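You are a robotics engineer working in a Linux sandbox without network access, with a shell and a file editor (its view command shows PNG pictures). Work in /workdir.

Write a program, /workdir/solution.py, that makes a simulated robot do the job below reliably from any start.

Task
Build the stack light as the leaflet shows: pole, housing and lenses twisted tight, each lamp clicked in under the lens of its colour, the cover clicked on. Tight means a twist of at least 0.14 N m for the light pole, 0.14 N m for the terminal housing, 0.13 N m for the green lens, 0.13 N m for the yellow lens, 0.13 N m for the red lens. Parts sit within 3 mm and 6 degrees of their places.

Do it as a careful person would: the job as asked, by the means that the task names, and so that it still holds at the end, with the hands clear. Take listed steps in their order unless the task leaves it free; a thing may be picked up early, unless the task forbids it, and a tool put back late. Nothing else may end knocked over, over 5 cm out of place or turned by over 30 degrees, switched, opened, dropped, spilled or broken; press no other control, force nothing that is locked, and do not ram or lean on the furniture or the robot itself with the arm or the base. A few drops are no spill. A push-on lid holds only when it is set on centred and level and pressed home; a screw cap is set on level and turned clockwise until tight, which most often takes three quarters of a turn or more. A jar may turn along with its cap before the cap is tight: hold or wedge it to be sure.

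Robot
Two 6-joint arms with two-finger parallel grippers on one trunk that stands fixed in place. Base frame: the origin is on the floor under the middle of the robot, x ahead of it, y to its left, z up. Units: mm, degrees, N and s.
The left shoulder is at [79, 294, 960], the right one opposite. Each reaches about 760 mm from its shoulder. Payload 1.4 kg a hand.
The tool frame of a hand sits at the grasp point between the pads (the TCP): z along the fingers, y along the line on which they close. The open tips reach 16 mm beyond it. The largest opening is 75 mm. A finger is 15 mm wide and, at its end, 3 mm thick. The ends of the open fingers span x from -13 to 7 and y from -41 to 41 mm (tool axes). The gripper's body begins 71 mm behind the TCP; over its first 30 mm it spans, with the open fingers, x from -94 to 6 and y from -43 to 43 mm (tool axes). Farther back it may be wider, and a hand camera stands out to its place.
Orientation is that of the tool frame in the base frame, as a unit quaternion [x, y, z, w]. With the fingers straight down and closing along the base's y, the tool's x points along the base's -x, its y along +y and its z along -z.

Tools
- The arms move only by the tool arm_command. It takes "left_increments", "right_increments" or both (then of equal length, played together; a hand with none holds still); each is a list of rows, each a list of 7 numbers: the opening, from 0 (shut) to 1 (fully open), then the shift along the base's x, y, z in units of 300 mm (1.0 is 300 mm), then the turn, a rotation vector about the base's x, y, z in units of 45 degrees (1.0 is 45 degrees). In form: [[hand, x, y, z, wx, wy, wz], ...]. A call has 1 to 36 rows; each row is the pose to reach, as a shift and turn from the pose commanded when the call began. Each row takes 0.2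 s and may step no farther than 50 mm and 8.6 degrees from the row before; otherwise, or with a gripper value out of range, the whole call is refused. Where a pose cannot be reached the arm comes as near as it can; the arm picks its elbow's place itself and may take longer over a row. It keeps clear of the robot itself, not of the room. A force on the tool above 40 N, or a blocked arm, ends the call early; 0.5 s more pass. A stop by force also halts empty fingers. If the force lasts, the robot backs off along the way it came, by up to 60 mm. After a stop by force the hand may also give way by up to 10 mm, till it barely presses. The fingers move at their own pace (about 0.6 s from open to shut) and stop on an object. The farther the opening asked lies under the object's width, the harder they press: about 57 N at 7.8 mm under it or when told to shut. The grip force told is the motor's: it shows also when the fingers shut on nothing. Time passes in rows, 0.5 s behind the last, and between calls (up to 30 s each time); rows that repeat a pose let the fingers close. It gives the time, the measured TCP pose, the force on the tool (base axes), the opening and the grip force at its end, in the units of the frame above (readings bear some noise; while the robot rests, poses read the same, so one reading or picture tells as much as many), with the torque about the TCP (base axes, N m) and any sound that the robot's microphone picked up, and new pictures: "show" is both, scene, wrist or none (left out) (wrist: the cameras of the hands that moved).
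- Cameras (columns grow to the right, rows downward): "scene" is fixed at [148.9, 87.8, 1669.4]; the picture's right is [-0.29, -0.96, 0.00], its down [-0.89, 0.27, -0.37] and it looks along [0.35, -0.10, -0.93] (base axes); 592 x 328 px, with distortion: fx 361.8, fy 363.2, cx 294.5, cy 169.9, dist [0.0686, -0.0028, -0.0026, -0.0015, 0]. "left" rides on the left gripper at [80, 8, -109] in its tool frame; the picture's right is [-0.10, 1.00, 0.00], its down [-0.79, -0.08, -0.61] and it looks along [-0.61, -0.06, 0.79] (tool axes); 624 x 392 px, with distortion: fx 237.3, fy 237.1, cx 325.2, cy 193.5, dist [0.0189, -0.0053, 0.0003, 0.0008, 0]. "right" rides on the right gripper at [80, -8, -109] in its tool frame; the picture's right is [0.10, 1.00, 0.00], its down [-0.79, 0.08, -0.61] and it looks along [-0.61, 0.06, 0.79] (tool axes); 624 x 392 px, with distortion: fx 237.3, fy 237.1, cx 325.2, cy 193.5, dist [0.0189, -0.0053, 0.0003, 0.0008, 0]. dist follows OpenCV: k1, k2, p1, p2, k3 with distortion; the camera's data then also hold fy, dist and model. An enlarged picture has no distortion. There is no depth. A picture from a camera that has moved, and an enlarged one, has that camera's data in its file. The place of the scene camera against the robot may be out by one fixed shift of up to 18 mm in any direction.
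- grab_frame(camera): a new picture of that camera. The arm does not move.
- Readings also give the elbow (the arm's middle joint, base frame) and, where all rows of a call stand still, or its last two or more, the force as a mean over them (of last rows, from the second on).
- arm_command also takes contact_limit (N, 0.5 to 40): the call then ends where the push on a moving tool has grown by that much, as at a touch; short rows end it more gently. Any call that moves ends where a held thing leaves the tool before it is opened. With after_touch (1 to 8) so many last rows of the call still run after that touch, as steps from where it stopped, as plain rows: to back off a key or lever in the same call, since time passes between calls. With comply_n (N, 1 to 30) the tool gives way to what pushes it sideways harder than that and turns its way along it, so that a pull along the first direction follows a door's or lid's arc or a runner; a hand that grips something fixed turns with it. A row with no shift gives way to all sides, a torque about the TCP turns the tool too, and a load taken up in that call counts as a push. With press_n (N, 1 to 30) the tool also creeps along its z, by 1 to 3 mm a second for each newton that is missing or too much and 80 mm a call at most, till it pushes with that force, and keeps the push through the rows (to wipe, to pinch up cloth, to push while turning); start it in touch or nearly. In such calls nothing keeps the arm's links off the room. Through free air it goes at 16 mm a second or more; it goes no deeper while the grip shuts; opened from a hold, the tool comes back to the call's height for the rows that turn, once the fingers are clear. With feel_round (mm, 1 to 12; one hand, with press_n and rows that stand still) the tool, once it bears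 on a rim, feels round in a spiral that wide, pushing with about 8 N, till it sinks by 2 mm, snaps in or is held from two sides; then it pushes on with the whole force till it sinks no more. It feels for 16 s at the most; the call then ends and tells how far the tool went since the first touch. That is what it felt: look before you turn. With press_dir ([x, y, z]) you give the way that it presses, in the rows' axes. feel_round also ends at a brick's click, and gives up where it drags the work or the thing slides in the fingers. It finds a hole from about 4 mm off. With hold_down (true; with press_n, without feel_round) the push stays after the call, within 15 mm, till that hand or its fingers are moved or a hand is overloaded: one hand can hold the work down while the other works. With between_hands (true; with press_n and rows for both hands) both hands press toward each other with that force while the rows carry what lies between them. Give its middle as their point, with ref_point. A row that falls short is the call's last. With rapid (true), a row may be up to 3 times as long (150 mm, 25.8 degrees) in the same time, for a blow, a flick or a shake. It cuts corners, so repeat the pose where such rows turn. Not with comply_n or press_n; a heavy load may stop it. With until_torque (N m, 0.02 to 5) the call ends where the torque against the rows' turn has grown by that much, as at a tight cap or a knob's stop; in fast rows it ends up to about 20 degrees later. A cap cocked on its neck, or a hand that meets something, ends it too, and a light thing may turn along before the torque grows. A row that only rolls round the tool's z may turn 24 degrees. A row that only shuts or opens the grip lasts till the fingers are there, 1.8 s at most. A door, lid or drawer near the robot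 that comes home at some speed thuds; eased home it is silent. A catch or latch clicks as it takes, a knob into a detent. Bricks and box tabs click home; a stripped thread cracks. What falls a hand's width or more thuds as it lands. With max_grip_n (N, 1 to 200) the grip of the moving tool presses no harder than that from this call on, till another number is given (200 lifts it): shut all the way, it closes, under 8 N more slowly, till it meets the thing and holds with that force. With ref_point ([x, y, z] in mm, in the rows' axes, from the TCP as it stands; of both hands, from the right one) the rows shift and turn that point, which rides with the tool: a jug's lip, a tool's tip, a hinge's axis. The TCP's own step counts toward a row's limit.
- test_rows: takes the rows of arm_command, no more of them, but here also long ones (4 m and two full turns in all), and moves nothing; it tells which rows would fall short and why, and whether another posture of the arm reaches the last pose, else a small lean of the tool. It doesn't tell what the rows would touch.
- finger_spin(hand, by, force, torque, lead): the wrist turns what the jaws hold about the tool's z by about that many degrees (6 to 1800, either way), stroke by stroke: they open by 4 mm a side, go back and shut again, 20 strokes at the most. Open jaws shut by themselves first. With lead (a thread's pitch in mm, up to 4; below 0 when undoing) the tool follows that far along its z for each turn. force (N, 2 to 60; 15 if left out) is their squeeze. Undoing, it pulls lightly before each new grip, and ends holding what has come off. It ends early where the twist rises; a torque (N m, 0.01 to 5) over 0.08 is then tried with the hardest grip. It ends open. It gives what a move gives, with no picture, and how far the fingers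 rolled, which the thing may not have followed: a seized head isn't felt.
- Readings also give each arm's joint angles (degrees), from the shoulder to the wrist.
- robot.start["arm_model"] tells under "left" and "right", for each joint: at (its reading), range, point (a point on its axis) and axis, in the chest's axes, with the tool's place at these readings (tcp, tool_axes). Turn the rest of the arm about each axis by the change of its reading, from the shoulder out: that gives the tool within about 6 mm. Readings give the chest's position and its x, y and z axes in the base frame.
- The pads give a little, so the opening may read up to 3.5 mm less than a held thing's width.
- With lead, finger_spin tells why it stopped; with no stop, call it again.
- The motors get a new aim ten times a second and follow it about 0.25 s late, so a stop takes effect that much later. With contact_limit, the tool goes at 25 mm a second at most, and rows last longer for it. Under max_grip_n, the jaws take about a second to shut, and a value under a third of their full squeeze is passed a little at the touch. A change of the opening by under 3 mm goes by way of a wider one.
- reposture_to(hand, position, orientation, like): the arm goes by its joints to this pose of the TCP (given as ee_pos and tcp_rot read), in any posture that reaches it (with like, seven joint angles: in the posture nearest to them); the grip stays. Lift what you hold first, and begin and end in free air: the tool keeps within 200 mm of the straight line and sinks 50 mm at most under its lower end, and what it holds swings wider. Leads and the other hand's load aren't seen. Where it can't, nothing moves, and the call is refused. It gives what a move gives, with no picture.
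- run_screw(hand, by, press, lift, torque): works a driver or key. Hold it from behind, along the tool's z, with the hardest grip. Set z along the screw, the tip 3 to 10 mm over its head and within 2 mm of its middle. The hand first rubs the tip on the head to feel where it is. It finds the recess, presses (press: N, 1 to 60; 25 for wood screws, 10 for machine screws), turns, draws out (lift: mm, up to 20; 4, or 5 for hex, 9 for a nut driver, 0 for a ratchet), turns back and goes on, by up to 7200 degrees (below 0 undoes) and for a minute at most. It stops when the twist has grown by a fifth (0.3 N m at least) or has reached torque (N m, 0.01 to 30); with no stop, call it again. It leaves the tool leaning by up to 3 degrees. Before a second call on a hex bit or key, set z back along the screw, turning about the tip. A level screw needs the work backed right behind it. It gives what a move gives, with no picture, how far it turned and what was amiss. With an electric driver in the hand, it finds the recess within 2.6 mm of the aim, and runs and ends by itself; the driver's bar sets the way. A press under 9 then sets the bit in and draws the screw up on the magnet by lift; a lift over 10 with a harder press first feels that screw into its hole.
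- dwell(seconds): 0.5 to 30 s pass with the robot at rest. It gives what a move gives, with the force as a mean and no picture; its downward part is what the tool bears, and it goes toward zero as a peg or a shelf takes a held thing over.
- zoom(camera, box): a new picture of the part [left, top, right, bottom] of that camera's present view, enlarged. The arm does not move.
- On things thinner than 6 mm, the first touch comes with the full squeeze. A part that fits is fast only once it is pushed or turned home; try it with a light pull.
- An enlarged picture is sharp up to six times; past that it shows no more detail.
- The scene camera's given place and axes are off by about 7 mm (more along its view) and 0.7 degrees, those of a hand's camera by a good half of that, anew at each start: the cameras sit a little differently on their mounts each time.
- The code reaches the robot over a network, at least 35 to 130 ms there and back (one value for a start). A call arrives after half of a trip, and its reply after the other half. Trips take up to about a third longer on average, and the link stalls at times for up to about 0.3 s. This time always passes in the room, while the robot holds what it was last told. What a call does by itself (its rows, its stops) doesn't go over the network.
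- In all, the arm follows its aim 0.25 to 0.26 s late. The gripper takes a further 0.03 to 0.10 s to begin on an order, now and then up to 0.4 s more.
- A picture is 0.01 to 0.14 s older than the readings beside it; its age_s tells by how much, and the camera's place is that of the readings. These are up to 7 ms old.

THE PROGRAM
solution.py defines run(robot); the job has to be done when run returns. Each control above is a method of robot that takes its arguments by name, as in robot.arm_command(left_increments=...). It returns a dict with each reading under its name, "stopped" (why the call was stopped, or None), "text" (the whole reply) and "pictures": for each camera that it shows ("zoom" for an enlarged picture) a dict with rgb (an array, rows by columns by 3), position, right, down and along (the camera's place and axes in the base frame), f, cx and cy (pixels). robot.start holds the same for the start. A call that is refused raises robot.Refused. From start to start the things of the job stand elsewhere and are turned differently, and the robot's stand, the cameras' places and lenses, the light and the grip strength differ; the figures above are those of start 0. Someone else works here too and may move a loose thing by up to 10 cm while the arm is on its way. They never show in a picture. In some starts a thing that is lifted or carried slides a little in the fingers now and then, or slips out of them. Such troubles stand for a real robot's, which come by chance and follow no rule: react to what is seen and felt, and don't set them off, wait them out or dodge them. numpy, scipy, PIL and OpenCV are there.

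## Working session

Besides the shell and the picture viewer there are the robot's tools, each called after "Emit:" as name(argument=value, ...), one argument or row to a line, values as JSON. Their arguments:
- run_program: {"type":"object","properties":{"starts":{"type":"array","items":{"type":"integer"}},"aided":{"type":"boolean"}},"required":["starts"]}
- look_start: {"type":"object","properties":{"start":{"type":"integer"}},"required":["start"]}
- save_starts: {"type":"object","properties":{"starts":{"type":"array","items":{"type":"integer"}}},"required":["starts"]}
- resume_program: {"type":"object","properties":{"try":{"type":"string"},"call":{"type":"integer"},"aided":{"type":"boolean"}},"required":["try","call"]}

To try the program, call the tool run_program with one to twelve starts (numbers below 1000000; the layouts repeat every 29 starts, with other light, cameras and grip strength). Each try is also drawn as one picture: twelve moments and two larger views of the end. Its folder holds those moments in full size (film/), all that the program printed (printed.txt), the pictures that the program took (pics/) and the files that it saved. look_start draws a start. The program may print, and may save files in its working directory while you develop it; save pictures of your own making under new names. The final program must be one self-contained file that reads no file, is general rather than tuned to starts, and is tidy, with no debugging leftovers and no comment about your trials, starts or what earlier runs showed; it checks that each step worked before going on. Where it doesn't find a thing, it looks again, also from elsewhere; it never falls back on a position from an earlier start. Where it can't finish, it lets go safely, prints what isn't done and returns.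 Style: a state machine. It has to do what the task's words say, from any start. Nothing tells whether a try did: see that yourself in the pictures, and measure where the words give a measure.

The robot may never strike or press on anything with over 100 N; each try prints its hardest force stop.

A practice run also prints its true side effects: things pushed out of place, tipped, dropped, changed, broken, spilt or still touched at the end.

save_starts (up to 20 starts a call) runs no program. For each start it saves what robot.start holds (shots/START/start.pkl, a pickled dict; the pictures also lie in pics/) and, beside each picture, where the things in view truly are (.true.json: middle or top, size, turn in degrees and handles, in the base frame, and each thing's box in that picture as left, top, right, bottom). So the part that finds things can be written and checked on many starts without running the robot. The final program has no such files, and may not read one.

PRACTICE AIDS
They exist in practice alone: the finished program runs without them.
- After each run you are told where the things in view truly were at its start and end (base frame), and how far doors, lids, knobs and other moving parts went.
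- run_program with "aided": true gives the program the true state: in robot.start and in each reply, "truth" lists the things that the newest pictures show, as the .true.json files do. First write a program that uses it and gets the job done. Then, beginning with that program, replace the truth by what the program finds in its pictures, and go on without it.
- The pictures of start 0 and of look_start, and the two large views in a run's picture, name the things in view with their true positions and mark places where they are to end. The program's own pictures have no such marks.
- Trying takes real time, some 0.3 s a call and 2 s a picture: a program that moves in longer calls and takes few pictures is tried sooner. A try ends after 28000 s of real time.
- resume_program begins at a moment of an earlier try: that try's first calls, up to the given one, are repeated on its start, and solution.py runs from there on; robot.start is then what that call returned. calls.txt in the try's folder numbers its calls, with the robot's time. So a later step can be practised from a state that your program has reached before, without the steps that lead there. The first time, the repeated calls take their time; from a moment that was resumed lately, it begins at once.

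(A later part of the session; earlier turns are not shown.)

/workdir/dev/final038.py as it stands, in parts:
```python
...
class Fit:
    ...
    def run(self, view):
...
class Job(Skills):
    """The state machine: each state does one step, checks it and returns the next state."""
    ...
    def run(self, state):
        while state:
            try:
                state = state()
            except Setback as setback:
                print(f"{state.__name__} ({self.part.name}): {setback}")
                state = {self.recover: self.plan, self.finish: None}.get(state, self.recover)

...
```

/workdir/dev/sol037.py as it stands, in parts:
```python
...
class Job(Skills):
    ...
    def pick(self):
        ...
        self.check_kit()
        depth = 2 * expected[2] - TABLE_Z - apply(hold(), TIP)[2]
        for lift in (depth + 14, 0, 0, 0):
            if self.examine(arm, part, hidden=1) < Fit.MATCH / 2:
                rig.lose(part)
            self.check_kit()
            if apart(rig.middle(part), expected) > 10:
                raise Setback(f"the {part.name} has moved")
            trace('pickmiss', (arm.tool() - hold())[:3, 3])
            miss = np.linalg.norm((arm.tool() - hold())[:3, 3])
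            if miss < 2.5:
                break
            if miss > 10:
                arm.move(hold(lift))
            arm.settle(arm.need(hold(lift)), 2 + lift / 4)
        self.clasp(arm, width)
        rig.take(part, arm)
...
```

```bash
cd /workdir && cat src/c_arm.py; cat b.sh; ls src dev | head -80; cat dev/l.sh
```

```text
# -------------------------------------------------------------------- arms

STIFFNESS = np.array([1.4, 1.4, 1.4, 0.175, 0.175, 0.175])  # N m for each degree that a joint lags
FRICTION = np.array([0.5, 0.4, 0.38, 0.97, 1.0, 1.0])  # degrees of lag before an unloaded joint follows
BINDING = np.array([0, 0.135, 0.125, 0.28, 0.28, 0])  # what each N m of load adds to that
DROOP = np.array([0, 0.033, 0.025, 0.16, 0.16, 0])  # degrees that a freed joint sinks for each N m of load
PLAY = np.array([0.15, 0, 0, 0.15, 0.15, 0.1])  # degrees of backlash each way
SHAKE = np.array([0.45, 1.4, -1.05, 1.15, 1.0, 0.9])  # each joint's share in a shake that frees them all
SHOULDER, WRIST = np.array([0, 1, 0, 0, 0, 0]), np.array([0, 0, 0, 1, 1, 0])
LINK_MASSES = np.array([1.47, 0.98, 0.47, 0.4, 0.7])  # kg
LINK_MIDDLES = [(80, 1092), (203, 1254), (399, 1323), (434, 1284), (465, 1284)]  # x and z at the rest angles
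HEAVY = 3  # N of load from which a leaning wrist sags
TUCK = np.array([0, -0.7, 0, 1.7, 0, 0])  # joint turns that bring the fingers a degree nearer to straight down
HOVER = 70  # mm over a grip at which a hand arrives and leaves
STRETCHED = 50  # degrees of elbow bend under which the arm swings on after a move
SLACK = 0.11  # degrees of joint error that change with every move

# What is learnt of an arm from its pictures: the expected values and their spreads.
ARM_ERRORS = {
    "offset": ([0] * 6, [0.5, 0.6, 0.7, 2.4, 1.8, 2.2]),
    "gain": ([0] * 6, [0.15, 0.3, 0.3, 0.5, 0.3, 0.15]),
    "flex": ([0.08, 0.08, 0.08, 0.6, 0.6, 0.5], [0.02, 0.04, 0.05, 0.3, 0.3, 0.3]),
    "slack": ([0] * 6, [SLACK] * 6),
    "stand": ([0, 0, 0, 0, -1], [15, 5, 5, 0.25, 0.5]),
    "mount": ([0] * 6, [2.7, 2.7, 5.5, 0.35, 0.35, 0.35]),
}


class Setback(Exception):
    """A step did not go as planned."""


class Belief:
    """A Gaussian estimate of named blocks of numbers."""

    def __init__(self):
        self.mean, self.cov, self.slots = np.zeros(0), np.zeros((0, 0)), {}

    def __getitem__(self, name):
        return self.mean[self.slots[name]]

    def reset(self, name, value, spread):
        """Start a block afresh, with one deviation for each of its numbers."""
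        if name not in self.slots:
            self.slots[name] = slice(len(self.mean), len(self.mean) + len(value))
            self.mean, self.cov = np.pad(self.mean, (0, len(value))), np.pad(self.cov, (0, len(value)))
        self.fade(name, 0.0)
        self.mean[self.slots[name]] = value
        self.loosen(name, spread)

    def fade(self, name, share):
        slot = self.slots[name]
        self.mean[slot] *= share
        self.cov[:, slot] *= share
        self.cov.T[:, slot] *= share

    def loosen(self, name, spread):
        """Add doubt: one deviation for each number, or rows of deviations that go together."""
        rows = np.diag(spread) if np.ndim(spread) == 1 else spread
        self.cov[self.slots[name], self.slots[name]] += rows.T @ rows

    def saved(self):
        return self.mean.copy(), self.cov.copy()

    def restore(self, saved):
        self.mean, self.cov = (each.copy() for each in saved)

    def slopes(self, function):
        """The derivative of a function that reads this belief."""
        now, columns = function(), []
        for i in range(len(self.mean)):
            self.mean[i] += 1e-4
            columns.append((function() - now) / 1e-4)
            self.mean[i] -= 1e-4
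        return np.array(columns).T

    def learn(self, misses):
        """Update so that misses(), in units of their noise, become small; a few of them may be false."""
        prior = self.mean.copy()
        for scale in (30, 10, 4, 2):
            slopes, miss = self.slopes(misses), misses()
            link = self.cov @ slopes.T
            gain = link @ np.linalg.inv(slopes @ link + np.diag((1 + (miss / scale) ** 2) ** 2 * scale / 2))
            self.mean = prior + gain @ (slopes @ (self.mean - prior) - miss)
        self.cov -= gain @ link.T


class Arm:
    """One arm: its readings, the estimate of where it truly is, and motion that allows for its soft joints.

    A posture is a set of true joint angles; q is what the motors read.
    """

    def __init__(self, rig, hand):
        self.rig, self.hand, self.chain, self.belief = rig, hand, Chain(rig.robot.start, hand), rig.belief
        for name, (value, spread) in ARM_ERRORS.items():
            self.belief.reset((hand, name), value, spread)
        self.q = self.load = self.force = self.torque = self.opening = None
        self.play, self.press, self.gains = np.zeros(6), 0.0, np.ones(3)
        self.read(rig.robot.start)
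        self.aim, self.grip = self.q.copy(), FULL_OPENING
        self.belief.learn(lambda: (self.tool() - self.chain.forward(self.q))[:3, 3] / 6)

    def read(self, reply):
        """Take in the readings of a reply."""
        def value(name):
            return np.array(reply[f"{self.hand}_{name}"], float)
        q = np.delete(value("joint angles"), 2)
        slopes, miss = np.radians(self.chain.levers(q)), value("ee_pos") - self.chain.forward(q)[:3, 3]
        q += slopes @ np.linalg.solve(slopes.T @ slopes + 4 * np.eye(3), miss)
        if self.q is not None:
            self.play = np.clip(self.play - 0.6 * (q - self.q), -PLAY, PLAY)
            self.unsettle(np.exp(-abs(q - self.q) / 4 - abs(q - self.q).max() / 40))
        self.q, self.load = q, self.loads(q)
        self.force, self.torque, self.opening = value("contact_force"), value("wrist_torque"), float(value("opening"))

    def unsettle(self, share):
        """Keep only this share of what is known of the small errors that change with every move."""
        self.belief.fade((self.hand, "slack"), share)
        self.belief.loosen((self.hand, "slack"), np.full(6, SLACK) * np.sqrt(1 - share ** 2))

    def strain(self):
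        """Allow for the links bending under a contact that has just begun or ended."""
        self.belief.loosen((self.hand, "slack"), np.full(6, 1.5 * SLACK))

    def loads(self, q):
        """The torques on the joints from the arm's weight and from its push."""
        middles = [apply(frame, [x, self.chain.base[1], z]) for frame, (x, z) in zip(self.chain.frames(q)[1:], LINK_MIDDLES)]
        levers = np.tril(self.chain.levers(q, np.array(middles))[..., 2], 1)
        return (self.press * self.chain.levers(q)[:, 2] - 9.81 * LINK_MASSES @ levers) / 1000

    def error(self, q, load):
        """How far the joints truly stand from the readings q."""
        offset, gain, flex, slack = (self.belief[self.hand, name] for name in ("offset", "gain", "flex", "slack"))
        return offset + slack + self.play + gain * np.radians(q - [25, 35, 70, 60, 90, 0]) + flex * load

    def posture(self):
        return self.q + self.error(self.q, self.load)

    def stand(self):
        """How the whole arm is shifted and tipped against its model."""
        x, y, z, roll, pitch = self.belief[self.hand, "stand"]
        return shifted(turned(np.eye(4), [roll, pitch, 0], self.chain.points[0]), [x, y, z])

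    def tool(self, posture=None):
        """Where the tool truly is, now or in a given posture."""
        return self.stand() @ self.chain.forward(self.posture() if posture is None else posture)

    def mount(self):
        change = self.belief[self.hand, "mount"]
        return nominal_mount(self.hand) @ pose(rot(change[3:]), change[:3])

    def camera(self):
        return self.tool() @ self.mount()

    def bearing(self, place):
        return heading(place - self.chain.base)

    def solve(self, tool, margin=0.0):
        """The posture for a tool pose; None if it lies within margin degrees of a limit or a straight elbow."""
        posture = self.chain.solve(inverse(self.stand()) @ tool)
        if posture is None:
            return None
        q = posture - self.error(self.q, self.load)
        return posture if min((q - self.chain.low).min(), (self.chain.high - q).min(), q[2] - 18) > margin else None

    def friction(self):
        return FRICTION + BINDING * abs(self.load)

    def aim_for(self, posture):
        """The motors' aims that hold a posture while the tool pushes down with the present press."""
        guess = posture - self.error(self.q, self.load)
        load, bracing = self.loads(guess), -self.press * self.chain.levers(posture)[:, 2] / 1000 / STIFFNESS
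        if self.press > 0:
            bracing += np.clip(bracing, -self.friction(), self.friction())
        return posture - self.error(guess, load) - DROOP * load + bracing

    def send(self, aims):
        """Give the motors these aims, one a row."""
        rows = []
        for aim in aims:
            aim = np.clip(aim, self.chain.low + 0.3, self.chain.high - 0.3)
            aim[2] = max(aim[2], 16)
            last = rows[-1] if rows else self.aim
            step = inverse(self.chain.forward(last)) @ self.chain.forward(aim)
            count = 1 + int(max(np.linalg.norm(step[:3, 3]) / 46, np.linalg.norm(rotvec(step)) / 8.2))
            rows += list(np.linspace(last, aim, count + 1)[1:])
        for first in range(0, len(rows), 36):
            start, increments = self.chain.forward(self.aim), []
            for goal in self.chain.forward(np.array(rows[first:first + 36])):
                increments.append(np.r_[self.grip / FULL_OPENING, (goal - start)[:3, 3] / 300,
                                        rotvec(goal @ inverse(start)) / 45].tolist())
            reply = self.rig.call("arm_command", **{self.hand + "_increments": increments})
            self.aim = rows[first + len(increments) - 1]
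            if reply["stopped"] or "out of reach" in reply["text"]:
                self.rig.regain(self)
                raise Setback(reply["stopped"] or "a pose was out of reach")
        if self.q[2] < STRETCHED:
            self.come_to_rest()

    def come_to_rest(self):
        for _ in range(6):
            before = self.q
            self.rig.call("dwell", seconds=0.5)
            if abs(self.q - before).max() < 0.15:
                break

    def follow(self, path):
        """Run on from the first posture of a path, one a row, leading each joint by what its friction makes it lag."""
        aims, lead = [], self.aim - self.aim_for(path[0])
        for last, posture in zip(path, path[1:]):
            limit = 0.9 * (FRICTION + BINDING * abs(self.loads(posture)))
            lead = np.clip(lead + 4 * (posture - last), -limit, limit)
            aims.append(self.aim_for(posture) + lead)
        relief = 0.75 * (self.press < -HEAVY) * BINDING * self.loads(path[-1])  # friction bears some of a heavy load
        self.send(aims + [aims[-1], self.aim_for(path[-1]) + relief])

    def run_through(self, postures, speed):
        """Follow the way through some postures at speed mm a row, with gentle ends."""
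        postures = np.array([self.posture()] + list(postures))
        strides = np.linalg.norm(np.diff(self.chain.forward(postures)[:, :3, 3], axis=0), axis=1)
        swings = abs(np.diff(postures, axis=0)) / [5, 5, 5, 7, 7, 8]
        rows = np.r_[0, np.cumsum(np.maximum(strides / speed, swings.max(1)) + 1e-6)]
        steps = np.arange(3 + int(rows[-1]))
        times = np.r_[0, np.cumsum(np.minimum(np.minimum(steps, steps[::-1]) + 0.5, 2.5))]
        self.follow(np.array([np.interp(times * rows[-1] / times[-1], rows, joint) for joint in postures.T]).T)

    def need(self, tool):
        posture = self.solve(tool, -1.5)
        if posture is None:
            raise Setback("a pose is out of reach")
        return posture

    def line(self, goal):
        """The postures on the straight way to a nearby pose."""
        start = self.tool()
        turn, shift = rotvec(goal @ inverse(start)), (goal - start)[:3, 3]
        return [self.need(shifted(turned(start, turn * share, start[:3, 3]), shift * share))
                for share in np.linspace(0.2, 1, 5)]

    def move(self, goal, speed=10):
        self.run_through(self.line(goal), speed)

    def above(self, tool):
        """The pose a little above another, leaning away from the base as far as the joints demand."""
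        for lean in (0, 8, 16, 24):
            raised = shifted(turned(tool, level(self.bearing(tool[:3, 3]) - 90) * lean, tool[:3, 3]), UP * HOVER)
            if self.solve(raised, 1) is not None:
                break
        return raised

    def withdraw(self, weight=0.0):
        """Draw the hand up, with a load of this weight; a heavy one ends hanging under the wrist, to ease it."""
        self.press = -weight
        way = self.line(self.above(self.tool()))
        tilt = 180 - way[-1][1:4].sum()
        if weight > HEAVY and tilt > 35:
            way.append(way[-1] + (tilt - 30) * TUCK)
        self.run_through(way, 12)

    def shake(self, aim, size=0.45, joints=1):
        """Shake the motors' aims and let the shake die away, so that the joints slip free and end at the aim."""
        swings = [(-1) ** k * (np.sign(SHAKE) * self.friction() + SHAKE * beyond)
                  for k, beyond in enumerate(np.arange(size, -0.3, -0.12))]
        self.send([aim + swing * joints for swing in swings for _ in range(2)] + [aim])

    def settle(self, posture, tolerance, joints=1):
        """Bring the tool within tolerance mm of where it is in a nearby posture, as far as a few tries allow."""
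        aim = self.aim_for(posture)
        for _ in range(4):
            if np.linalg.norm((self.tool() - self.tool(posture))[:3, 3]) < tolerance:
                break
            self.shake(aim, joints=joints)
            trace('settle', self.hand[0], self.posture() - posture, (self.tool() - self.tool(posture))[:3, 3], tolerance, self.load[1:4], self.press)
            aim += 0.4 * joints * np.clip(posture - self.posture(), -1, 1)

    def bear(self, press):
        """Change the downward push of the tool; below 0 it carries a weight."""
        posture, self.press = self.posture(), press
        self.send(np.linspace(self.aim, self.aim_for(posture), 4)[1:])
        self.strain()

    def push(self, force):
        """Press down for a moment."""
        posture, self.press = self.posture(), force
        pushing, self.press = self.aim_for(posture), 0.0
        ramp = list(np.linspace(self.aim_for(posture), pushing, 3 + int(force / 3)))
        self.send(ramp + [pushing] + ramp[::-1])
        self.strain()

        self.grip = opening
        self.send([self.aim] * 4)
        self.strain()

    def let_go(self):
        self.bear(0)
        self.set_grip(opening_for(self.opening))
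#!/bin/bash
# usage: b.sh [exp/file.py | run call [state]] -> development build
cd /workdir; cat src/[a-y]_*.py dev/dbg.py > solution.py
if [ $# -ge 2 ]; then printf 'def main(robot):\n    job,st=restore("%s",%s,"%s");job.run(st)\n' $1 $2 "${3:-*}" >> solution.py; elif [ $# = 1 ]; then cat $1 >> solution.py; fi
python3 -m py_compile solution.py
dev:
cal1.pkl
cal1.py
cal2.py
cal3.pkl
cal3.py
cal4.py
cams.pkl
ck.py
dbg.py
e1.py
e2.py
ed.py
ev.py
final034.py
final038.py
fing.py
fing2.py
j2.py
j3.py
jl.py
kin0.py
l.sh
lay.py
lay2.py
o.py
off.py
ov.py
p.py
prof.py
proj0.py
reach.py
rec.py
rp.py
rs.py
sheet.py
sheet0.png
sheet1.png
sheet2.png
sol022.py
sol026.py
sol027.py
sol028.py
sol029.py
sol030.py
sol032.py
sol033.py
sol037.py
src022
src025
sv.pkl
t1.py
t10.py
t11.py
t12.py
t13.py
t14.py
t15.py
t16.py
t17.py
t18.py
t19.py
t2.py
t20.py
t21.py
t22.py
t23.py
t24.py
t25.py
t26.py
t27.py
t28.py
t29.py
t3.py
t30.py
t31.py
t32.py
t33.py
t34.py
t35.py
#!/bin/bash
# l.sh run from to [exclude regex]
awk -v a=$2 -v b=$3 '($1+0>=a && $1+0<=b) || $1!~/^[0-9]+$/' /workdir/runs/$1/log.txt | grep -Ev "${4:-xxxx}" | cut -c1-${W:-150}
```

```bash
cd /workdir && cat dev/dbg.py; sed -n 1,110p src/b_vision.py; ls exp | tail -5; grep -h "clasp" runs/03[2-7]*/log.txt | grep -v "xx" | awk '{print $NF, $(NF-1)}' | awk '$1>=25 && $1<=30' | sort | uniq -c | sort -k2,2 -k3,3n | awk '{printf "%s:%s(%s) ", $2,$3,$1}'
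```

```text
# development-only harness
from collections import Counter
import pickle, time, traceback, builtins, glob as _glob
np.set_printoptions(precision=2,suppress=True,linewidth=220,legacy='1.25')
def short(p):
    n=getattr(p,'name',p);return {'light foot':'F','light pole':'P','terminal housing':'H','top cover':'C'}.get(n) or (n[0].upper() if 'lens' in n else n[0] if n.endswith('lamp') else n)
def strip(r): return {**r,'pictures':{k:{**p,'rgb':None} for k,p in r.get('pictures',{}).items()}}
class Spy:
    def __init__(s,robot):
        s._r=robot;s.start=robot.start;s.Refused=robot.Refused;s.log={0:('start',{},robot.start)};s.truth={};s.n=0;s.t=0;s.note(robot.start);s.rig=None
    def note(s,r):
        for t in r.get('truth',[]): s.truth[t['name'].replace(' insert','')]=t
    def __getattr__(s,name):
        def f(**k):
            try: r=getattr(s._r,name)(**k)
            except s.Refused as e: s.n+=1;s.log[s.n]=(name,k,None);say('REFUSED',name,e);raise
            s.n+=1;s.log[s.n]=(name,k,strip(r));s.note(r);s.t=r.get('time',s.t)
            ex=[l for l in r['text'].split('\n') if not l.startswith(('left_','right_','chest','time','taken','stops so')) and 'of its own' not in l and 'joints allow' not in l]
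            if ex: say('REPLY',ex)
            return r
        return f
SPY=None;LOGF=None;OUT='.';SAVE=True
def say(*a):
    builtins.print(SPY.n,f'{SPY.t:.0f}s',*[round(float(x),2) if isinstance(x,float) else x for x in a],file=LOGF,flush=True)
def print(*a): say('PRINT',*a);builtins.print(str(a[0])[:90])
def overlay(view,outl):
    im=np.clip(view.rgb,0,255).astype(np.uint8)
    for k,(e,_) in outl.items():
        d,w=e.locate(2)
        for p,g in zip(e.pixels,(w>0)&(abs(d)<1)): cv2.circle(im,tuple(int(a) for a in p*16),7,(0,255,255) if g else (255,0,255),-1,cv2.LINE_AA,4)
    return im[::-1,::-1]
def err(rig,p):
    t=SPY.truth.get(p.name)
    if not p.found: return short(p)+'?'+(f"{t['centre']}t{t['tilt']}" if t else '')
    b,a=rig.place(p);return short(p)+(f"{np.linalg.norm(b+a*p.height/2-t['centre']):.0f}"+(f"t{t['tilt']}" if t['tilt']>1 else '') if t else '')
def trace(kind,*a):
    if kind=='observe':
        shot,outline,parts,scores=a;view=shot.view
        say('obs',shot.arm.hand,f'x{view.focal/237.3:.1f}',' '.join(f'{short(parts[k])}{s:.2f}' for k,s in scores.items()))
        cv2.imwrite(f'{OUT}/o{SPY.n:04d}.jpg',overlay(view,outline(view))[:,:,::-1],[1,90])
    elif kind=='state':
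        job,st=a;t=job.transfer
        say('STATE',st.__name__,short(job.part),t and f'{short(t.part)} {t.pick.arm.hand} t{t.pick.tilt}>{t.drop.tilt} {t.place and np.r_[t.place]}' if st.__name__=='pick' else '',' '.join(err(job.rig,p) for p in job.rig.parts) if SPY.truth and job.planner else '')
        if SAVE and job.planner: ckpt(job,st.__name__)
    elif kind=='gauge':
        p,rig=a;s,ax=rig.seat(p);b,d=rig.place(p);t=SPY.truth.get(p.name);f=SPY.truth.get('light foot')
        say('gauge',short(p),b-s,np.degrees((d-ax)[:2]),t and (t['centre'],t['yaw'],t['tilt'],f['centre'][:2],f['yaw']))
    elif kind=='claim': say('claim',short(a[0][0].part),len(a[0]),a[1],a[0][0].middle,a[0][0].axis)
    else: say(kind,*a)
SPACES={}
class _P(pickle.Pickler):
    top=None
    def persistent_id(s,o):
        if isinstance(o,(Spy,Shot)): return 'spy'
        if isinstance(o,type) and globals().get(o.__name__) is o: return 'c:'+o.__name__
        if isinstance(o,Space) and o is not s.top:
            if id(o) not in SPACES:
                SPACES[id(o)]=(f'sp_{SPY.n}.pkl',o);p=_P(open(SPACES[id(o)][0],'wb'));p.top=o;p.dump(o)
            return 's:'+SPACES[id(o)][0]
class _Old(tuple):
    def __new__(c,*a): return Grasp(*a) if len(a)==len(Grasp._fields) else tuple.__new__(c,a)
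class _U(pickle.Unpickler):
    def persistent_load(s,p): return SPY if p=='spy' else (_Old if p=='c:Grasp' else globals()[p[2:]]) if p[0]=='c' else _U(open(_U.dir+p[2:],'rb')).load()
def ckpt(job,name): _P(open(f'ck_{SPY.n}_{name}.pkl','wb')).dump((job,name,SPY.start['pictures']['left']['rgb'].shape,strip(SPY.start),SPY.truth,SPY.t))
def restore(run,n,name='*'):
    _U.dir=f'/workdir/runs/{run}/';import os
    job,name,shape,SPY.start,SPY.truth,SPY.t=_U(open(min(_glob.glob(_U.dir+f'ck_{n}_{name}.pkl'),key=lambda f:'plan' not in f),'rb')).load();SPY.n=n
    for p in SPY.start['pictures'].values(): p['rgb']=np.zeros(shape,np.uint8)
    for p,k in zip(job.rig.parts,kit()): p.__dict__.update({a:b for a,b in k.__dict__.items() if a not in('found','holder','fast','under','sought') or a not in p.__dict__})
    if not hasattr(job.planner,'dice'): job.planner.attempts,job.planner.dice,job.attempts,job.transfer=0,np.random.default_rng(0),0,None
    job.rig.__dict__.setdefault('clicked',False);job.overview=[];job.__dict__.setdefault('torques',[0.05]*20)
    return job,getattr(job,name)
main=run
def run(robot):
    global SPY,LOGF
    SPY=Spy(robot);LOGF=open('log.txt','w');t0=time.time()
    try: main(SPY)
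    except Exception: say(traceback.format_exc());builtins.print(traceback.format_exc()[-400:])
    finally:
        say('real',time.time()-t0,'cpu',time.process_time());pickle.dump(SPY.log,open('log.pkl','wb'))


# ------------------------------------------------------------------ shapes

TABLE_Z = 740.0
TABLE, BLACK, HOLE, STEEL, BEIGE, GREEN, YELLOW, RED, OTHER, HIDDEN = range(10)
COLOURS = np.array([[160, 148, 122], [48, 48, 50], [12, 12, 12], [160, 160, 162], [150, 140, 120],
                    [30, 105, 60], [205, 150, 20], [150, 32, 30], [0, 0, 0], [0, 0, 0]], float)
TINTS = {"green": GREEN, "yellow": YELLOW, "red": RED}


def stud(z, face):
    return [(5.8, z, face), (5.8, z + 7, STEEL), (5, z + 7, STEEL), (5, z + 9, STEEL), (0, z + 9, STEEL)]


def neck(z):
    return [(25.05, z, BLACK), (21.4, z, BLACK), (21.4, z + 4.4, BLACK), (20.2, z + 6, BLACK),
            (5.6, z + 6, BLACK), (0, z + 6, HOLE)]


def lamp_profile(tint):
    return [(5.1, 0, BEIGE), (5.1, 9, BEIGE), (7.85, 9, BEIGE), (7.85, 12, BEIGE), (7.85, 27, tint),
            (6.05, 30.6, tint), (3.9, 32.5, tint), (2.1, 33.5, tint), (0, 34, tint)]


class Part:
    """A part of the kit: a solid of revolution, in rows of radius, height and the material up to that corner.

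    When home, its underside lies overlap mm below the top of the part under it. The fingertips hold it
    at grip_height. Its holder is None on the table, else the arm that grips it or the part that it sits on.
    """

    def __init__(self, name, profile, weight, grip_height, under=None, overlap=0, torque=None):
        self.name, self.weight, self.grip_height = name, weight, grip_height
        self.under, self.overlap, self.torque = under, overlap, torque
        self.profile = np.array([(0, 0, BLACK)] + profile, float)
        self.radius, self.height = self.profile[:, :2].max(0)
        self.width = 2 * self.profile[self.profile[:, 1] > grip_height, 0].max()
        self.storey = under.storey + under.height - overlap if under else 0
        self.found = self.sought = self.fast = False
        self.holder = None

    def middle(self, base, axis):
        return base + axis * self.height / 2

    def stature(self, axis):
        """How high its middle is over the table when it rests there with this axis."""
        return self.radius if lies(axis) else self.height / 2

    def resting(self, spot, axis):
        """Its place when it rests on the table with its middle over a spot."""
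        return np.r_[spot[:2], TABLE_Z + self.stature(axis)] - axis * self.height / 2, axis


def kit():
    """The parts in the order in which the leaflet builds them."""
    foot = Part("light foot", [(45, 0, BLACK), (45, 9, BLACK), (42, 12, BLACK), (17, 12, BLACK), (17, 19, BLACK),
                               (16, 20, BLACK)] + stud(20, BLACK), 6.5, 14.5)
    pole = Part("light pole", [(12.5, 0, STEEL), (12.5, 50, STEEL)] + stud(50, STEEL), 0.8, 22, foot, 9, 0.14)
    parts = [foot, pole, Part("terminal housing", [(25.05, 0, BLACK)] + neck(34), 0.7, 12, pole, 9, 0.14)]
    for colour, tint in TINTS.items():
        parts += [Part(colour + " lamp", lamp_profile(tint), 0.1, 17, parts[-1], 9),
                  Part(colour + " lens", [(25.05, 0, tint), (25.05, 40, tint)] + neck(46), 0.7, 18, parts[-1], 6, 0.13)]
    cover = [(25.05, 0, BLACK), (25.05, 14, BLACK), (24.2, 15, BLACK), (0, 15, BLACK)]
    return parts + [Part("top cover", cover, 0.2, 4, parts[-1], 6)]


LYING = [level(angle) for angle in range(0, 360, 30)]
RESTS = [UP, -UP] + LYING  # the axes that a fallen part may have
FULL_OPENING = 75.0
TIP = np.array([0, 0, 15])  # between the fingertips, in tool axes

# A finger in tool axes, with y counted outward from its pad: its outline, and two hulls that fill it.
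FINGER_OUTLINE = np.array([(-35, 0.7, -18.8), (-6.7, -0.2, 15), (5.3, 0, 16.4), (7.4, 2, 14.1),
                           (8.6, 6.2, -14.7), (9.2, 20.1, -49.4)])
FINGER_WAIST = [(8.6, 6.2, -14.7), (8.6, 0.3, -14.7), (-31.6, 0.6, -14.7), (-31.6, 6.2, -14.7)]
FINGER_HULLS = [np.array(FINGER_WAIST + [(-6.7, -0.2, 15), (-6.7, 2, 15), (5.3, 0, 16.4), (7.4, 2, 14.1)]),
                np.array(FINGER_WAIST + [(9.3, 22, -53), (10, 24, -72), (10, 1, -72), (-80, 1, -72),
                                         (-80, 24, -72)])]
PALM = box((-94, 11), (-45, 45), (-135, -64))


def nominal_mount(hand):
    """Where a hand's camera is meant to sit in the tool frame."""
    side = SIDE[hand]
    return pose(rot([0, 0, 90 + 5.6 * side]) @ rot([-37.75, 0, 0]), [80.2, 7.85 * side, -109])


def opening_for(width):
    return min(width + 30, FULL_OPENING)


def hand_hulls(opening):
    """Convex point sets that make up a gripper, in tool axes."""
    return [PALM] + [(hull + [0, opening / 2, 0]) * [1, side, 1] for hull in FINGER_HULLS for side in (-1, 1)]


# ------------------------------------------------------------------ vision


def tones(rgb):
    """Log brightness and two log colour ratios, which shading hardly changes."""
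    log = np.log(np.asarray(rgb, np.float32) + 20)
    return np.stack([log.mean(-1), 1.5 * (log[..., 0] - log[..., 1]),
                     1.5 * (log[..., :2].mean(-1) - log[..., 2])], -1)


TONES = tones(COLOURS)


upto.py
x1.py
x2.py
x3.py
x4.py
25.0:23.4(4) 25.0:23.5(28) 25.0:23.6(41) 25.0:23.7(67) 25.0:23.8(120) 25.0:23.9(4) 
```

```bash
cd /workdir && cat exp/upto.py; for f in runs/03[0-7]*/log.txt; do grep -B3 -h "clasp .* 34.0" $f | grep -E "pickmiss|clasp" | tail -n 20 | awk -v f=$(basename $(dirname $f)) '{ $1="";$2=""; s=s $0} END {if (s) print f, s}'; done | sed 's/pickmiss//g; s/  */ /g' | cut -c1-150
```

```text
def main(robot):
    old=Job.set_on
    def set_on(self):
        return None if self.part.name=='green lens' else old(self)
    Job.set_on=set_on
    job,st=restore("035_start1019",399,"plan");job.run(st)
030_start219 [ 0.38 -1.36 0.42] clasp 33.2 34.0
030_start222 [ 1.14 -0.54 1.51] clasp 33.1 34.0
030_start224 [ 1.03 -1.7 -0.08] clasp 33.1 34.0 [-0. 0.78 0.78] clasp 33.3 34.0 [ 0.84 -0.12 0.33] clasp 33.1 34.0
030_start226 [ 0.14 -0.78 0.93] clasp 33.2 34.0
030_start227 [ 0.07 -2.22 0.54] clasp 33.2 34.0
030_start228 [-0.29 1.1 0.85] clasp 32.9 34.0 [-0.4 0.08 0.25] clasp 32.9 34.0
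030_start229 [-0.2 -1.75 0.55] clasp 33.0 34.0
030_start230 [-0.8 0.44 27.09] [-0.71 0.45 1.2 ] clasp 33.2 34.0 [-0.14 -0.03 0.61] clasp 33.2 34.0
030_start231 [-0.77 -0.51 0.72] clasp 33.0 34.0
030_start248 [-0.21 -0. 1.39] clasp 33.4 34.0
032_start233 [-0.03 0.08 0.81] clasp 33.4 34.0
032_start234 [0.07 1.51 0.88] clasp 33.0 34.0
032_start235 [-0.09 -0.53 0.88] clasp 33.0 34.0
032_start236 [0.57 0.36 0.46] clasp 33.3 34.0
032_start237 [0.81 0.27 0.53] clasp 33.1 34.0
032_start238 [-0.06 -0.03 0.85] clasp 33.2 34.0
032_start239 [-1.46 0.25 0.64] clasp 33.3 34.0
032_start240 [-0.83 -0.36 28.44] [-1.4 -0.48 0.8 ] clasp 32.9 34.0
032_start251 [-0.27 -0.39 0.51] clasp 33.0 34.0
032_start253 [-1.67 0.26 0.53] clasp 33.1 34.0
032_start259 [ 0.56 -0.83 0.69] clasp 33.1 34.0
033_start242 [ 0.55 -0.18 1.07] clasp 33.4 34.0
033_start243 [-0.79 -1.26 0.51] clasp 33.3 34.0
033_start244 [-1. -0.14 0.75] clasp 32.8 34.0
033_start245 [-0.4 -0.67 0.69] clasp 33.1 34.0
033_start246 [-0.19 0.22 0.77] clasp 33.4 34.0
033_start247 [0.06 0.2 0.63] clasp 32.9 34.0
033_start249 [1.17 0.37 0.99] clasp 33.1 34.0
033_start250 [0.49 0.65 0.39] clasp 33.2 34.0
033_start252 [ 0.71 0.77 30.19] [-1.3 0.66 1.23] clasp 33.0 34.0
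033_start255 [ 1.02 -0.23 0.42] clasp 33.3 34.0
033_start267 [ 0.08 -1.29 0.67] clasp 33.2 34.0
035_start1019 [-0. 1.66 29.65] [0.27 0.58 0.92] clasp 33.2 34.0
037_start1022 [ 0.17 -0.03 0.89] clasp 33.3 34.0
037_start1023 [-0.19 0.2 26.91] [-0.63 0.19 1.38] clasp 32.8 34.0
037_start1025 [ 0.22 -0.44 0.83] clasp 33.3 34.0
037_start1026 [-0.05 -1.14 0.4 ] clasp 33.2 34.0
037_start1027 [-0.1 2.26 0.74] clasp 33.0 34.0
037_start1028 [-0.83 -0.63 0.77] clasp 33.0 34.0
037_start1029 [0.5 0.59 0.69] clasp 33.3 34.0
037_start1030 [-0.91 0.2 1.67] clasp 33.0 34.0
037_start1031 [0.77 0.01 0.79] clasp 33.1 34.0
037_start1032 [-0.39 -0.4 0.44] clasp 33.1 34.0
037_start1033 [-0.26 -0.24 0.44] clasp 33.0 34.0
```

```bash
cd /workdir && cat > exp/foot.py <<'E'
def main(robot):
    old=Job.fetch
    def fetch(self):
        return None if self.foot.fast else old(self)
    Job.fetch=fetch
    job=Job(robot);job.run(job.survey)
E
./b.sh exp/foot.py; cat src/e_rig.py
```

```text
Sighting = namedtuple("Sighting", "score shot part pixel radius middle axis")


def best_claim(sightings, tolerance):
    """The strongest set of sightings of one part that agree within tolerance degrees, and its strength."""
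    middles = np.array([each.middle for each in sightings])
    eyes = np.array([each.shot.arm.camera()[:3, 3] for each in sightings])
    best = [], 0
    for first in sightings:
        angles = np.degrees(np.linalg.norm(unit(first.middle - eyes) - unit(middles - eyes), axis=1)) / tolerance
        votes = sorted(((each.score * (1 - angle ** 2 / 2), each) for each, angle in zip(sightings, angles)
                        if each.part is first.part and each.axis is first.axis and angle < 1),
                       key=lambda vote: -vote[0])
        strength = sum(weight * 0.85 ** k for k, (weight, _) in enumerate(votes))
        if strength > best[1] and len({each.shot for _, each in votes}) > 1:
            best = [each for _, each in votes], strength
    return best


class Shot:
    """A picture from a hand's camera, with the arms as they stood when it was taken."""

    def __init__(self, arm, picture):
        self.arm, self.other = copy.copy(arm), copy.copy(arm.rig.other(arm))
        self.view, self.sighted = View.of(picture, arm.gains), {}

    def scene(self, layout=None):
        """Both grippers and the parts of a layout, in the camera's frame."""
        back = inverse(self.arm.camera())
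        return Scene([self.solid(part, *place) for part, place in (layout or {}).items()],
                     [apply(back @ arm.tool(), hull) for arm in (self.arm, self.other) for hull in hand_hulls(arm.opening)])

    def solid(self, part, base, axis):
        """A part at this place, in the camera's frame."""
        back = inverse(self.arm.camera())
        return part.profile, apply(back, base), back[:3, :3] @ axis

    def pixels(self, points):
        local = apply(inverse(self.arm.camera()), points)
        return self.view.pixels(np.maximum(local, [-np.inf, -np.inf, 1]))

    def ground(self, pixels, height):
        """Where the rays of pixels come down to a height over the table, and their depth there."""
        camera = self.arm.camera()
        rays = self.view.rays(pixels) @ camera[:3, :3].T
        depth = (TABLE_Z + height - camera[2, 3]) / np.minimum(rays[..., 2], -1e-3)
        return camera[:3, 3] + rays * depth[..., None], depth

    def materials(self):
        materials = self.view.materials()
        materials[self.scene().mask(self.view) | ~self.view.contains(lattice((0, 0), self.view.size), 1)] = HIDDEN
        return materials

    def vacant(self, part, layout):
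        """Whether the picture shows bare table where the part should be in sight."""
        pixels = np.argwhere(grown(Scene([self.solid(part, *layout[part])], []).mask(self.view), -3))[:, ::-1]
        rays = self.view.rays(pixels)
        if not self.view.contains(self.pixels(part.middle(*layout[part]))):
            return False
        clear = self.scene(layout).cast(rays)[0] >= hit_solid(*self.solid(part, *layout[part]), rays)[0]
        seen = self.materials[pixels[clear, 1], pixels[clear, 0]]
        return (seen == TABLE).sum() > 15 + 0.5 * (seen != HIDDEN).sum()

    def hollow(self, top, radius):
        """How many times darker a level face is just inside its far rim than on it, as the wall of a recess is."""
        away = heading(top - self.arm.camera()[:3, 3])
        spokes = np.array([level(away + angle) for angle in range(-45, 46, 3)])
        rings = top + spokes * np.reshape([radius - 2, radius - 6], (2, 1, 1))
        rim, wall = np.median(sample(self.view.rgb, self.pixels(rings)).sum(2), axis=1) + 3
        return rim / wall

    def likeness(self, part, base, axis, reach):
        """How much the picture looks like the part standing free near this place, and the shift in pixels to there."""
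        solid = self.solid(part, base, axis)
        rim = self.view.pixels(contours(*solid, 4)[0])
        if not self.view.contains(rim, -30).all():
            return 0, np.zeros(2)
        low, high = (rim.min(0) - 7).astype(int), (rim.max(0) + 8).astype(int)
        drawn = Scene([solid], []).cast(self.view.rays(lattice(low, high)))[1]
        seen = sample(self.materials, lattice(low - reach, high + reach), cv2.INTER_NEAREST)

        def share(zone, materials):
            hits = cv2.matchTemplate(np.float32(np.isin(seen, materials)), np.float32(zone), cv2.TM_CCORR)
            return np.clip(hits / max(zone.sum(), 1), 0, 1)

        inside = drawn != TABLE
        main = [material for material in (BLACK, STEEL, *TINTS.values()) if (drawn == material).sum() > 0.15 * inside.sum()]
        body = np.isin(drawn, main)
        score = (share(grown(inside, 6) & ~grown(inside, 2), [TABLE]) ** 0.7 * share(body & ~grown(body, -3), main)
                 * (1 - share(grown(inside, 3) & ~grown(inside, 1), main + list(TINTS.values()))) ** 2)
        for material in main:
            score *= share(drawn == material, [material])
        return score.max(), np.array(np.unravel_index(score.argmax(), score.shape)[::-1]) - reach

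    def blobs(self, part):
        """The pixels and radii of the patches that have about the part's colour and size."""
        shades = [part.profile[1, 2] if part.radius > 10 else part.profile[-1, 2]] + [BLACK] * int(part.radius > 20)
        thickness = inset(grown(grown(np.isin(self.materials, shades), 1), -1))
        rows, columns = np.nonzero((thickness > 1) & (thickness == cv2.dilate(thickness, np.ones((9, 9)))))
        peaks, thickness, found = np.c_[columns, rows], thickness[rows, columns], []
        radii = part.radius * self.view.focal / self.ground(peaks, part.height / 2)[1]
        for k in np.argsort(-thickness):
            if (0.3 < thickness[k] / radii[k] < 1.6 and radii[k] > part.radius * self.view.focal / 800
                    and all(apart(peaks[k], other) > 0.7 * radii[k] for other, _ in found)):
                found.append((peaks[k], radii[k]))
        return found

    def sightings(self, part, axes):
        """Where the picture seems to show the part resting on the table with one of these axes."""
        found = []
        for (pixel, radius), axis in itertools.product(self.blobs(part), axes):
            for reach in (int(radius) + 4, 3):
                score, shift = self.likeness(part, *part.resting(self.ground(pixel, part.stature(axis))[0], axis), reach)
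                pixel = pixel + shift
                if score < 0.12:
                    break
            else:
                found = [each for each in found if each.axis is not axis or apart(each.pixel, pixel) > radius / 2]
                found.append(Sighting(score, self, part, pixel, radius, self.ground(pixel, part.stature(axis))[0], axis))
        return found


def trace(*args): pass


class Rig:
    """The robot together with all that is known of it and of the parts."""

    def __init__(self, robot):
        self.robot, self.belief, self.parts = robot, Belief(), kit()
        self.arms = [Arm(self, hand) for hand in SIDE]
        self.clicked = False

    def call(self, control, **arguments):
        try:
            reply = getattr(self.robot, control)(**arguments)
        except self.robot.Refused as refusal:
            raise Setback(str(refusal)) from refusal
        self.clicked |= "snap" in (reply.get("heard") or "")
        if "left_ee_pos" in reply:
            for arm in self.arms:
                arm.read(reply)
        return reply

    def regain(self, stopped):
        """Make the motors of both arms aim at where they stand, after a stop of one has left their aims unknown."""
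        for arm in self.arms:
            arm.aim, arm.press = arm.q.copy(), min(arm.press, 0.0)
        for arm in (self.other(stopped), stopped):
            tool = arm.chain.forward(arm.aim)
            with contextlib.suppress(Setback):
                self.call("reposture_to", hand=arm.hand, position=tool[:3, 3].tolist(),
                          orientation=Rotation.from_matrix(tool[:3, :3]).as_quat().tolist())

    def other(self, arm):
        return self.arms[arm is self.arms[0]]

    def nearest(self, point):
        """Both arms, first the one nearer to a point."""
        return sorted(self.arms, key=lambda arm: apart(arm.chain.base, point))

    def held(self, arm):
        return next((part for part in self.parts if part.found and part.holder is arm), None)

    def frame(self, holder):
        """The frame in which a holder keeps its part."""
        if holder is None:
            return np.eye(4)
        if isinstance(holder, Arm):
            return holder.tool()
        base, axis = self.place(holder)
        return pose(rot(np.degrees([-axis[1], axis[0], 0])), base)

    def place(self, part):
        """The middle of a part's underside, and its axis."""
        frame, state = self.frame(part.holder), self.belief[part]
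        return apply(frame, state[:3]), frame[:3, :3] @ unit(state[3:])

    def middle(self, part):
        return part.middle(*self.place(part))

    def seat(self, part):
        """The place that a part has when it is home on the light."""
        base, axis = self.place(part.under)
        return base + axis * (part.under.height - part.overlap), axis

    def gap(self, part):
        """How far a part is above its seat, and how far beside it."""
        seat, axis = self.seat(part)
        offset = self.place(part)[0] - seat
        return offset @ axis, np.linalg.norm(np.cross(offset, axis))

    def purchase(self, part):
        """How far the fingertips reach down past the top of a held part."""
        return (self.middle(part) - apply(part.holder.tool(), TIP))[2] + part.stature(self.place(part)[1])

    def layout(self):
        """The places of the parts that are neither missing nor in a hand."""
        return {part: self.place(part) for part in self.parts if part.found and not isinstance(part.holder, Arm)}

    def put(self, part, holder, base, axis, spread, lean):
        """Believe the part to be here, within spread mm along the holder's axes and lean degrees."""
        back = inverse(self.frame(holder))
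        part.found, part.holder = True, holder
        self.belief.reset(part, np.r_[apply(back, base), back[:3, :3] @ axis], np.zeros(6))
        self.doubt(part, spread, lean)

    def doubt(self, part, spread, lean=0.0, slide=0.0):
        """Allow that the part has shifted, leant, or slid along its own axis."""
        self.belief.loosen(part, np.r_[spread, np.radians([lean] * 3)])
        self.belief.loosen(part, np.r_[self.belief[part][3:] * slide, 0, 0, 0][None])

    def drag(self, part, shift):
        """Believe a part on the table to have been dragged by about this shift."""
        self.belief[part][:2] += shift[:2]
        self.doubt(part, (1 - UP) * (3 + np.linalg.norm(shift) / 2))

    def rest(self, part, spot, axis, spread):
        """Believe the part to rest on the table within spread mm of a spot; if it lies, it may be turned a little."""
        self.put(part, None, *part.resting(spot, axis), [spread, spread, 0.05], 0.05)
        swivel = 0.2 * np.cross(UP, axis)
        self.belief.loosen(part, np.r_[-swivel * part.height / 2, swivel][None])

    def take(self, part, arm):
        """Believe the part to be in a hand, whose jaws have centred and squared it."""
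        tool = arm.tool()
        jaws, middle, axis = tool[:3, 1], self.middle(part), self.place(part)[1]
        axis = np.sign(axis @ jaws) * jaws if abs(axis @ jaws) > 0.5 else unit(axis - jaws * (axis @ jaws))
        middle -= jaws * (jaws @ (middle - tool[:3, 3]))
        self.put(part, arm, middle - axis * part.height / 2, axis, [0.4, 0.25, 0.4], 0.5)

    def lose(self, part):
        """Note that the part is gone from where it last was."""
        self.rest(part, self.middle(part), UP, 0)
        part.found = part.fast = part.sought = False

    def shoot(self, arm, points=None):
        """A new picture from a hand's camera, enlarged around some points if they are given."""
        if points is not None:
            whole = self.robot.start["pictures"][arm.hand]
            size = np.array(whole["rgb"].shape[1::-1])
            local = apply(inverse(arm.camera()), points)
            pixels = local[:, :2] / np.maximum(local[:, 2:], 1) * whole["f"] + [whole["cx"], whole["cy"]]
            half = size * max(((np.ptp(pixels, axis=0) + 16) / size).max(), 1 / 6) / 2
            if half[0] < 0.4 * size[0]:
                middle = np.clip((pixels.min(0) + pixels.max(0)) / 2, half, size - half)
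                corners = [int(round(v)) for v in np.r_[middle - half, middle + half]]
                return Shot(arm, self.call("zoom", camera=arm.hand, box=corners)["pictures"]["zoom"])
        return Shot(arm, self.call("grab_frame", camera=arm.hand)["pictures"][arm.hand])

    def balance(self, shots):
        """Find the gains that give the table one colour in both cameras, and apply them to these shots."""
        spots = box(range(350, 651, 20), range(-200, 201, 20), [TABLE_Z])
        for arm in self.arms:
            own, colours = [shot for shot in shots if shot.arm.hand == arm.hand], []
            for shot in own:
                pixels = shot.pixels(spots)
                free = shot.view.contains(pixels) & (shot.scene().cast(shot.view.rays(pixels))[1] == TABLE)
                colours += list(sample(shot.view.rgb, pixels[None])[0][free])
            colour = np.median(colours, axis=0)
            for _ in range(3):
                off = np.linalg.norm((tones(colours) - tones(colour)) * [0.3, 1, 1], axis=1)
                colour = np.mean(np.array(colours)[off <= np.median(off)], axis=0)
            arm.gains = COLOURS[TABLE] / colour
            for shot in own:
                shot.view = View(shot.view.rgb * arm.gains, shot.view.focal, shot.view.centre)

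    def locate(self, shots, axes, tolerance):
        """Find missing parts where several shots agree within tolerance degrees, learn from that and return them."""
        missing, accepted = [part for part in self.parts if not part.found], []
        for part, shot in itertools.product(missing, shots):
            if part not in shot.sighted:
                scene = shot.scene(self.layout())
                shot.sighted[part] = [each for each in shot.sightings(part, axes)
                                      if scene.cast(shot.view.rays(each.pixel))[1] == TABLE]
        while sightings := [each for part in missing if not part.found for shot in shots for each in shot.sighted[part]]:
            claim, strength = best_claim(sightings, tolerance)
            if strength < 0.6:
                break
            trace('claim', claim, strength, sightings, tolerance)
            self.rest(claim[0].part, claim[0].middle, claim[0].axis, 40)
            accepted += claim
            for used, part in itertools.product(claim, missing):
                used.shot.sighted[part] = [each for each in used.shot.sighted[part]
                                           if apart(each.pixel, used.pixel) > 1.2 * used.radius]
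        if accepted:
            self.belief.learn(lambda: np.ravel([each.shot.pixels(self.middle(each.part)) - each.pixel
                                                for each in accepted]) / 2)
            self.confirm(shots, {each.part for each in accepted})
        return [part for part in missing if part.found]

    def confirm(self, shots, parts):
        """Observe some shots, and drop those of some newly found parts whose outlines don't match."""
        matches = []
        for shot in shots:
            shot.arm.unsettle(0.0)
            matches.append(self.observe(shot))
            shot.arm.unsettle(0.0)
        for part in parts:
            if np.median([scores[part] for scores in matches if part in scores] or 0) < Fit.MATCH:
                self.lose(part)

    def refit(self, shot, part, guesses, spread):
        """Take the guess at a part's spot and axis that suits a picture best; the part is missing if none does."""
        before, fits = self.belief.saved(), []
        for spot, axis in guesses:
            self.rest(part, spot, axis, spread)
            fits.append((self.observe(shot).get(part, 0), self.belief.saved()))
            self.belief.restore(before)
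        score, best = max(fits, key=lambda fit: fit[0])
        trace('refit', np.array([fit[0] for fit in fits]))
        if score > Fit.MATCH:
            self.belief.restore(best)
        else:
            self.lose(part)

    def identify(self, shot, part):
        """Tell from an enlarged picture how a part rests. The cover's outline is alike either way up."""
        self.refit(shot, part, [(self.middle(part), axis) for axis in RESTS], 6)
        if part.found and part is self.parts[-1] and not lies(self.place(part)[1]):
            trace('hollow', shot.hollow(self.middle(part) + UP * part.height / 2, part.radius))
            flipped = shot.hollow(self.middle(part) + UP * part.height / 2, part.radius) > 1.5
            self.rest(part, self.middle(part), -UP if flipped else UP, 2)

    def observe(self, shot):
        """Fit the known parts to a picture and learn from it; returns how well each part in sight matched (0 to 1)."""
        parts, scene = [part for part in self.parts if part.found], shot.scene()
        for arm in self.arms:
            arm.unsettle(0.99)

        def state():
            back = inverse(shot.arm.camera())
            return np.ravel([(apply(back, base), back[:3, :3] @ axis) for base, axis in map(self.place, parts)])

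        def outline(view):
            scene.solids = [(part.profile, *at) for part, at in zip(parts, state().reshape(-1, 2, 3))]
            found = {}
            for k, solid in enumerate(scene.solids):
                edges = scene.edges(view, solid)
                if len(edges) >= 10:
                    slopes, lever, axis = edges.slopes(), edges.points - solid[1], solid[2]
                    found[k] = edges, np.c_[slopes, np.cross(np.cross(lever, slopes), axis)]
            return found

        scores = Fit(self.belief, state, outline).run(shot.view)
        trace('observe', shot, outline, parts, scores)
        return {parts[k]: score for k, score in scores.items()}

    def track(self, shot, part):
        """Observe a picture, and take the part to have slid or been pushed if it then matches clearly better."""
        before = self.belief.saved()
        scores = self.observe(shot)
        if scores.get(part, 1) > 0.8:
            return scores
        held, best, bar = isinstance(part.holder, Arm), self.belief.saved(), max(scores[part] + 0.12, 0.65)
        slides = range(9, int(self.purchase(part)) + 5, 9) if held and scores[part] < 0.65 else []
        for slide in (0, *slides):
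            self.belief.restore(before)
            if part.holder is None:
                self.doubt(part, [12, 12, 0])
            else:
                self.belief[part][:3] -= slide * self.frame(part.holder)[2, :3]
                self.doubt(part, [2, 0.3, 2], 3, 4)
            others = self.observe(shot)
            if others.get(part, 0) > (max(bar, 0.72) if slide else bar) and not (held and self.purchase(part) < -3):
                trace('JUMP', part.name, scores[part], others[part], (self.belief.mean - before[0])[self.belief.slots[part]])
                scores, best, bar = others, self.belief.saved(), others[part] + 0.03
        self.belief.restore(best)
        return scores

    def observe_fingers(self, shot):
        """Learn where the camera sits on the hand from the outline of the open fingers."""
        arm = shot.arm

        def outline(view):
            points, tangents = [], []
            for side in (-1, 1):
                corners = apply(inverse(arm.mount()), (FINGER_OUTLINE + [0, arm.opening / 2, 0]) * [1, side, 1])
                for a, b in zip(corners, corners[1:]):
                    count = 2 + int(np.linalg.norm(view.pixels(b) - view.pixels(a)) / 2.5)
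                    points += list(np.linspace(a, b, 2 * count + 1)[1::2])
                    tangents += [side * (b - a)] * count
            edges = Edges(view, np.array(points), np.array(tangents))
            return {0: (edges, -np.c_[edges.slopes(), np.radians(np.cross(edges.points, edges.slopes()))])}

        return Fit(self.belief, lambda: self.belief[arm.hand, "mount"].copy(), outline).run(shot.view).get(0, 0)
```

Emit:
run_program(
  starts=[1043],
  aided=true,
)

```text
start 1043: the program ran to its end; ended at 131 s after 59 calls; force stops 0; side effects: none; picture: runs/039_start1043/film.png
truly, at the start (base frame, mm): light foot middle [350.0, 61.0, 754.0], turned -126.0 degrees; light pole middle [378.0, 176.0, 769.0], turned 122.0 degrees; terminal housing middle [338.0, -94.0, 760.0], turned 24.0 degrees; green lamp insert middle [463.0, -24.0, 757.0], turned -84.0 degrees; green lens middle [566.0, -129.0, 766.0], turned 126.0 degrees; yellow lamp insert middle [417.0, -152.0, 757.0], turned -133.0 degrees; yellow lens middle [403.0, -235.0, 766.0], turned -98.0 degrees; red lamp insert middle [730.0, -109.0, 757.0], turned 82.0 degrees; red lens middle [677.0, 23.0, 766.0], turned -102.0 degrees; top cover middle [552.0, 134.0, 747.0], turned -2.0 degrees; guard post middle [257.0, 213.0, 755.0], turned -45.0 degrees; guard post middle [205.0, 257.0, 755.0], turned -45.0 degrees; guard post middle [152.0, 301.0, 755.0], turned -45.0 degrees; lamp holder middle [523.0, -219.0, 747.0], turned -45.0 degrees; stack light leaflet middle [681.0, 252.0, 873.0], turned -43.0 degrees
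truly, at the end (base frame, mm): light foot middle [316.0, 90.0, 754.0], turned -125.0 degrees; light pole middle [378.0, 176.0, 769.0], turned 122.0 degrees; terminal housing middle [338.0, -94.0, 760.0], turned 24.0 degrees; green lamp insert middle [463.0, -24.0, 757.0], turned -84.0 degrees; green lens middle [566.0, -129.0, 766.0], turned 126.0 degrees; yellow lamp insert middle [417.0, -152.0, 757.0], turned -133.0 degrees; yellow lens middle [403.0, -235.0, 766.0], turned -98.0 degrees; red lamp insert middle [730.0, -109.0, 757.0], turned 82.0 degrees; red lens middle [677.0, 23.0, 766.0], turned -102.0 degrees; top cover middle [552.0, 134.0, 747.0], turned -2.0 degrees; guard post middle [257.0, 213.0, 755.0], turned -45.0 degrees; guard post middle [205.0, 257.0, 755.0], turned -45.0 degrees; guard post middle [152.0, 301.0, 755.0], turned -45.0 degrees; lamp holder middle [523.0, -219.0, 747.0], turned -45.0 degrees; stack light leaflet middle [681.0, 252.0, 873.0], turned -43.0 degrees
```

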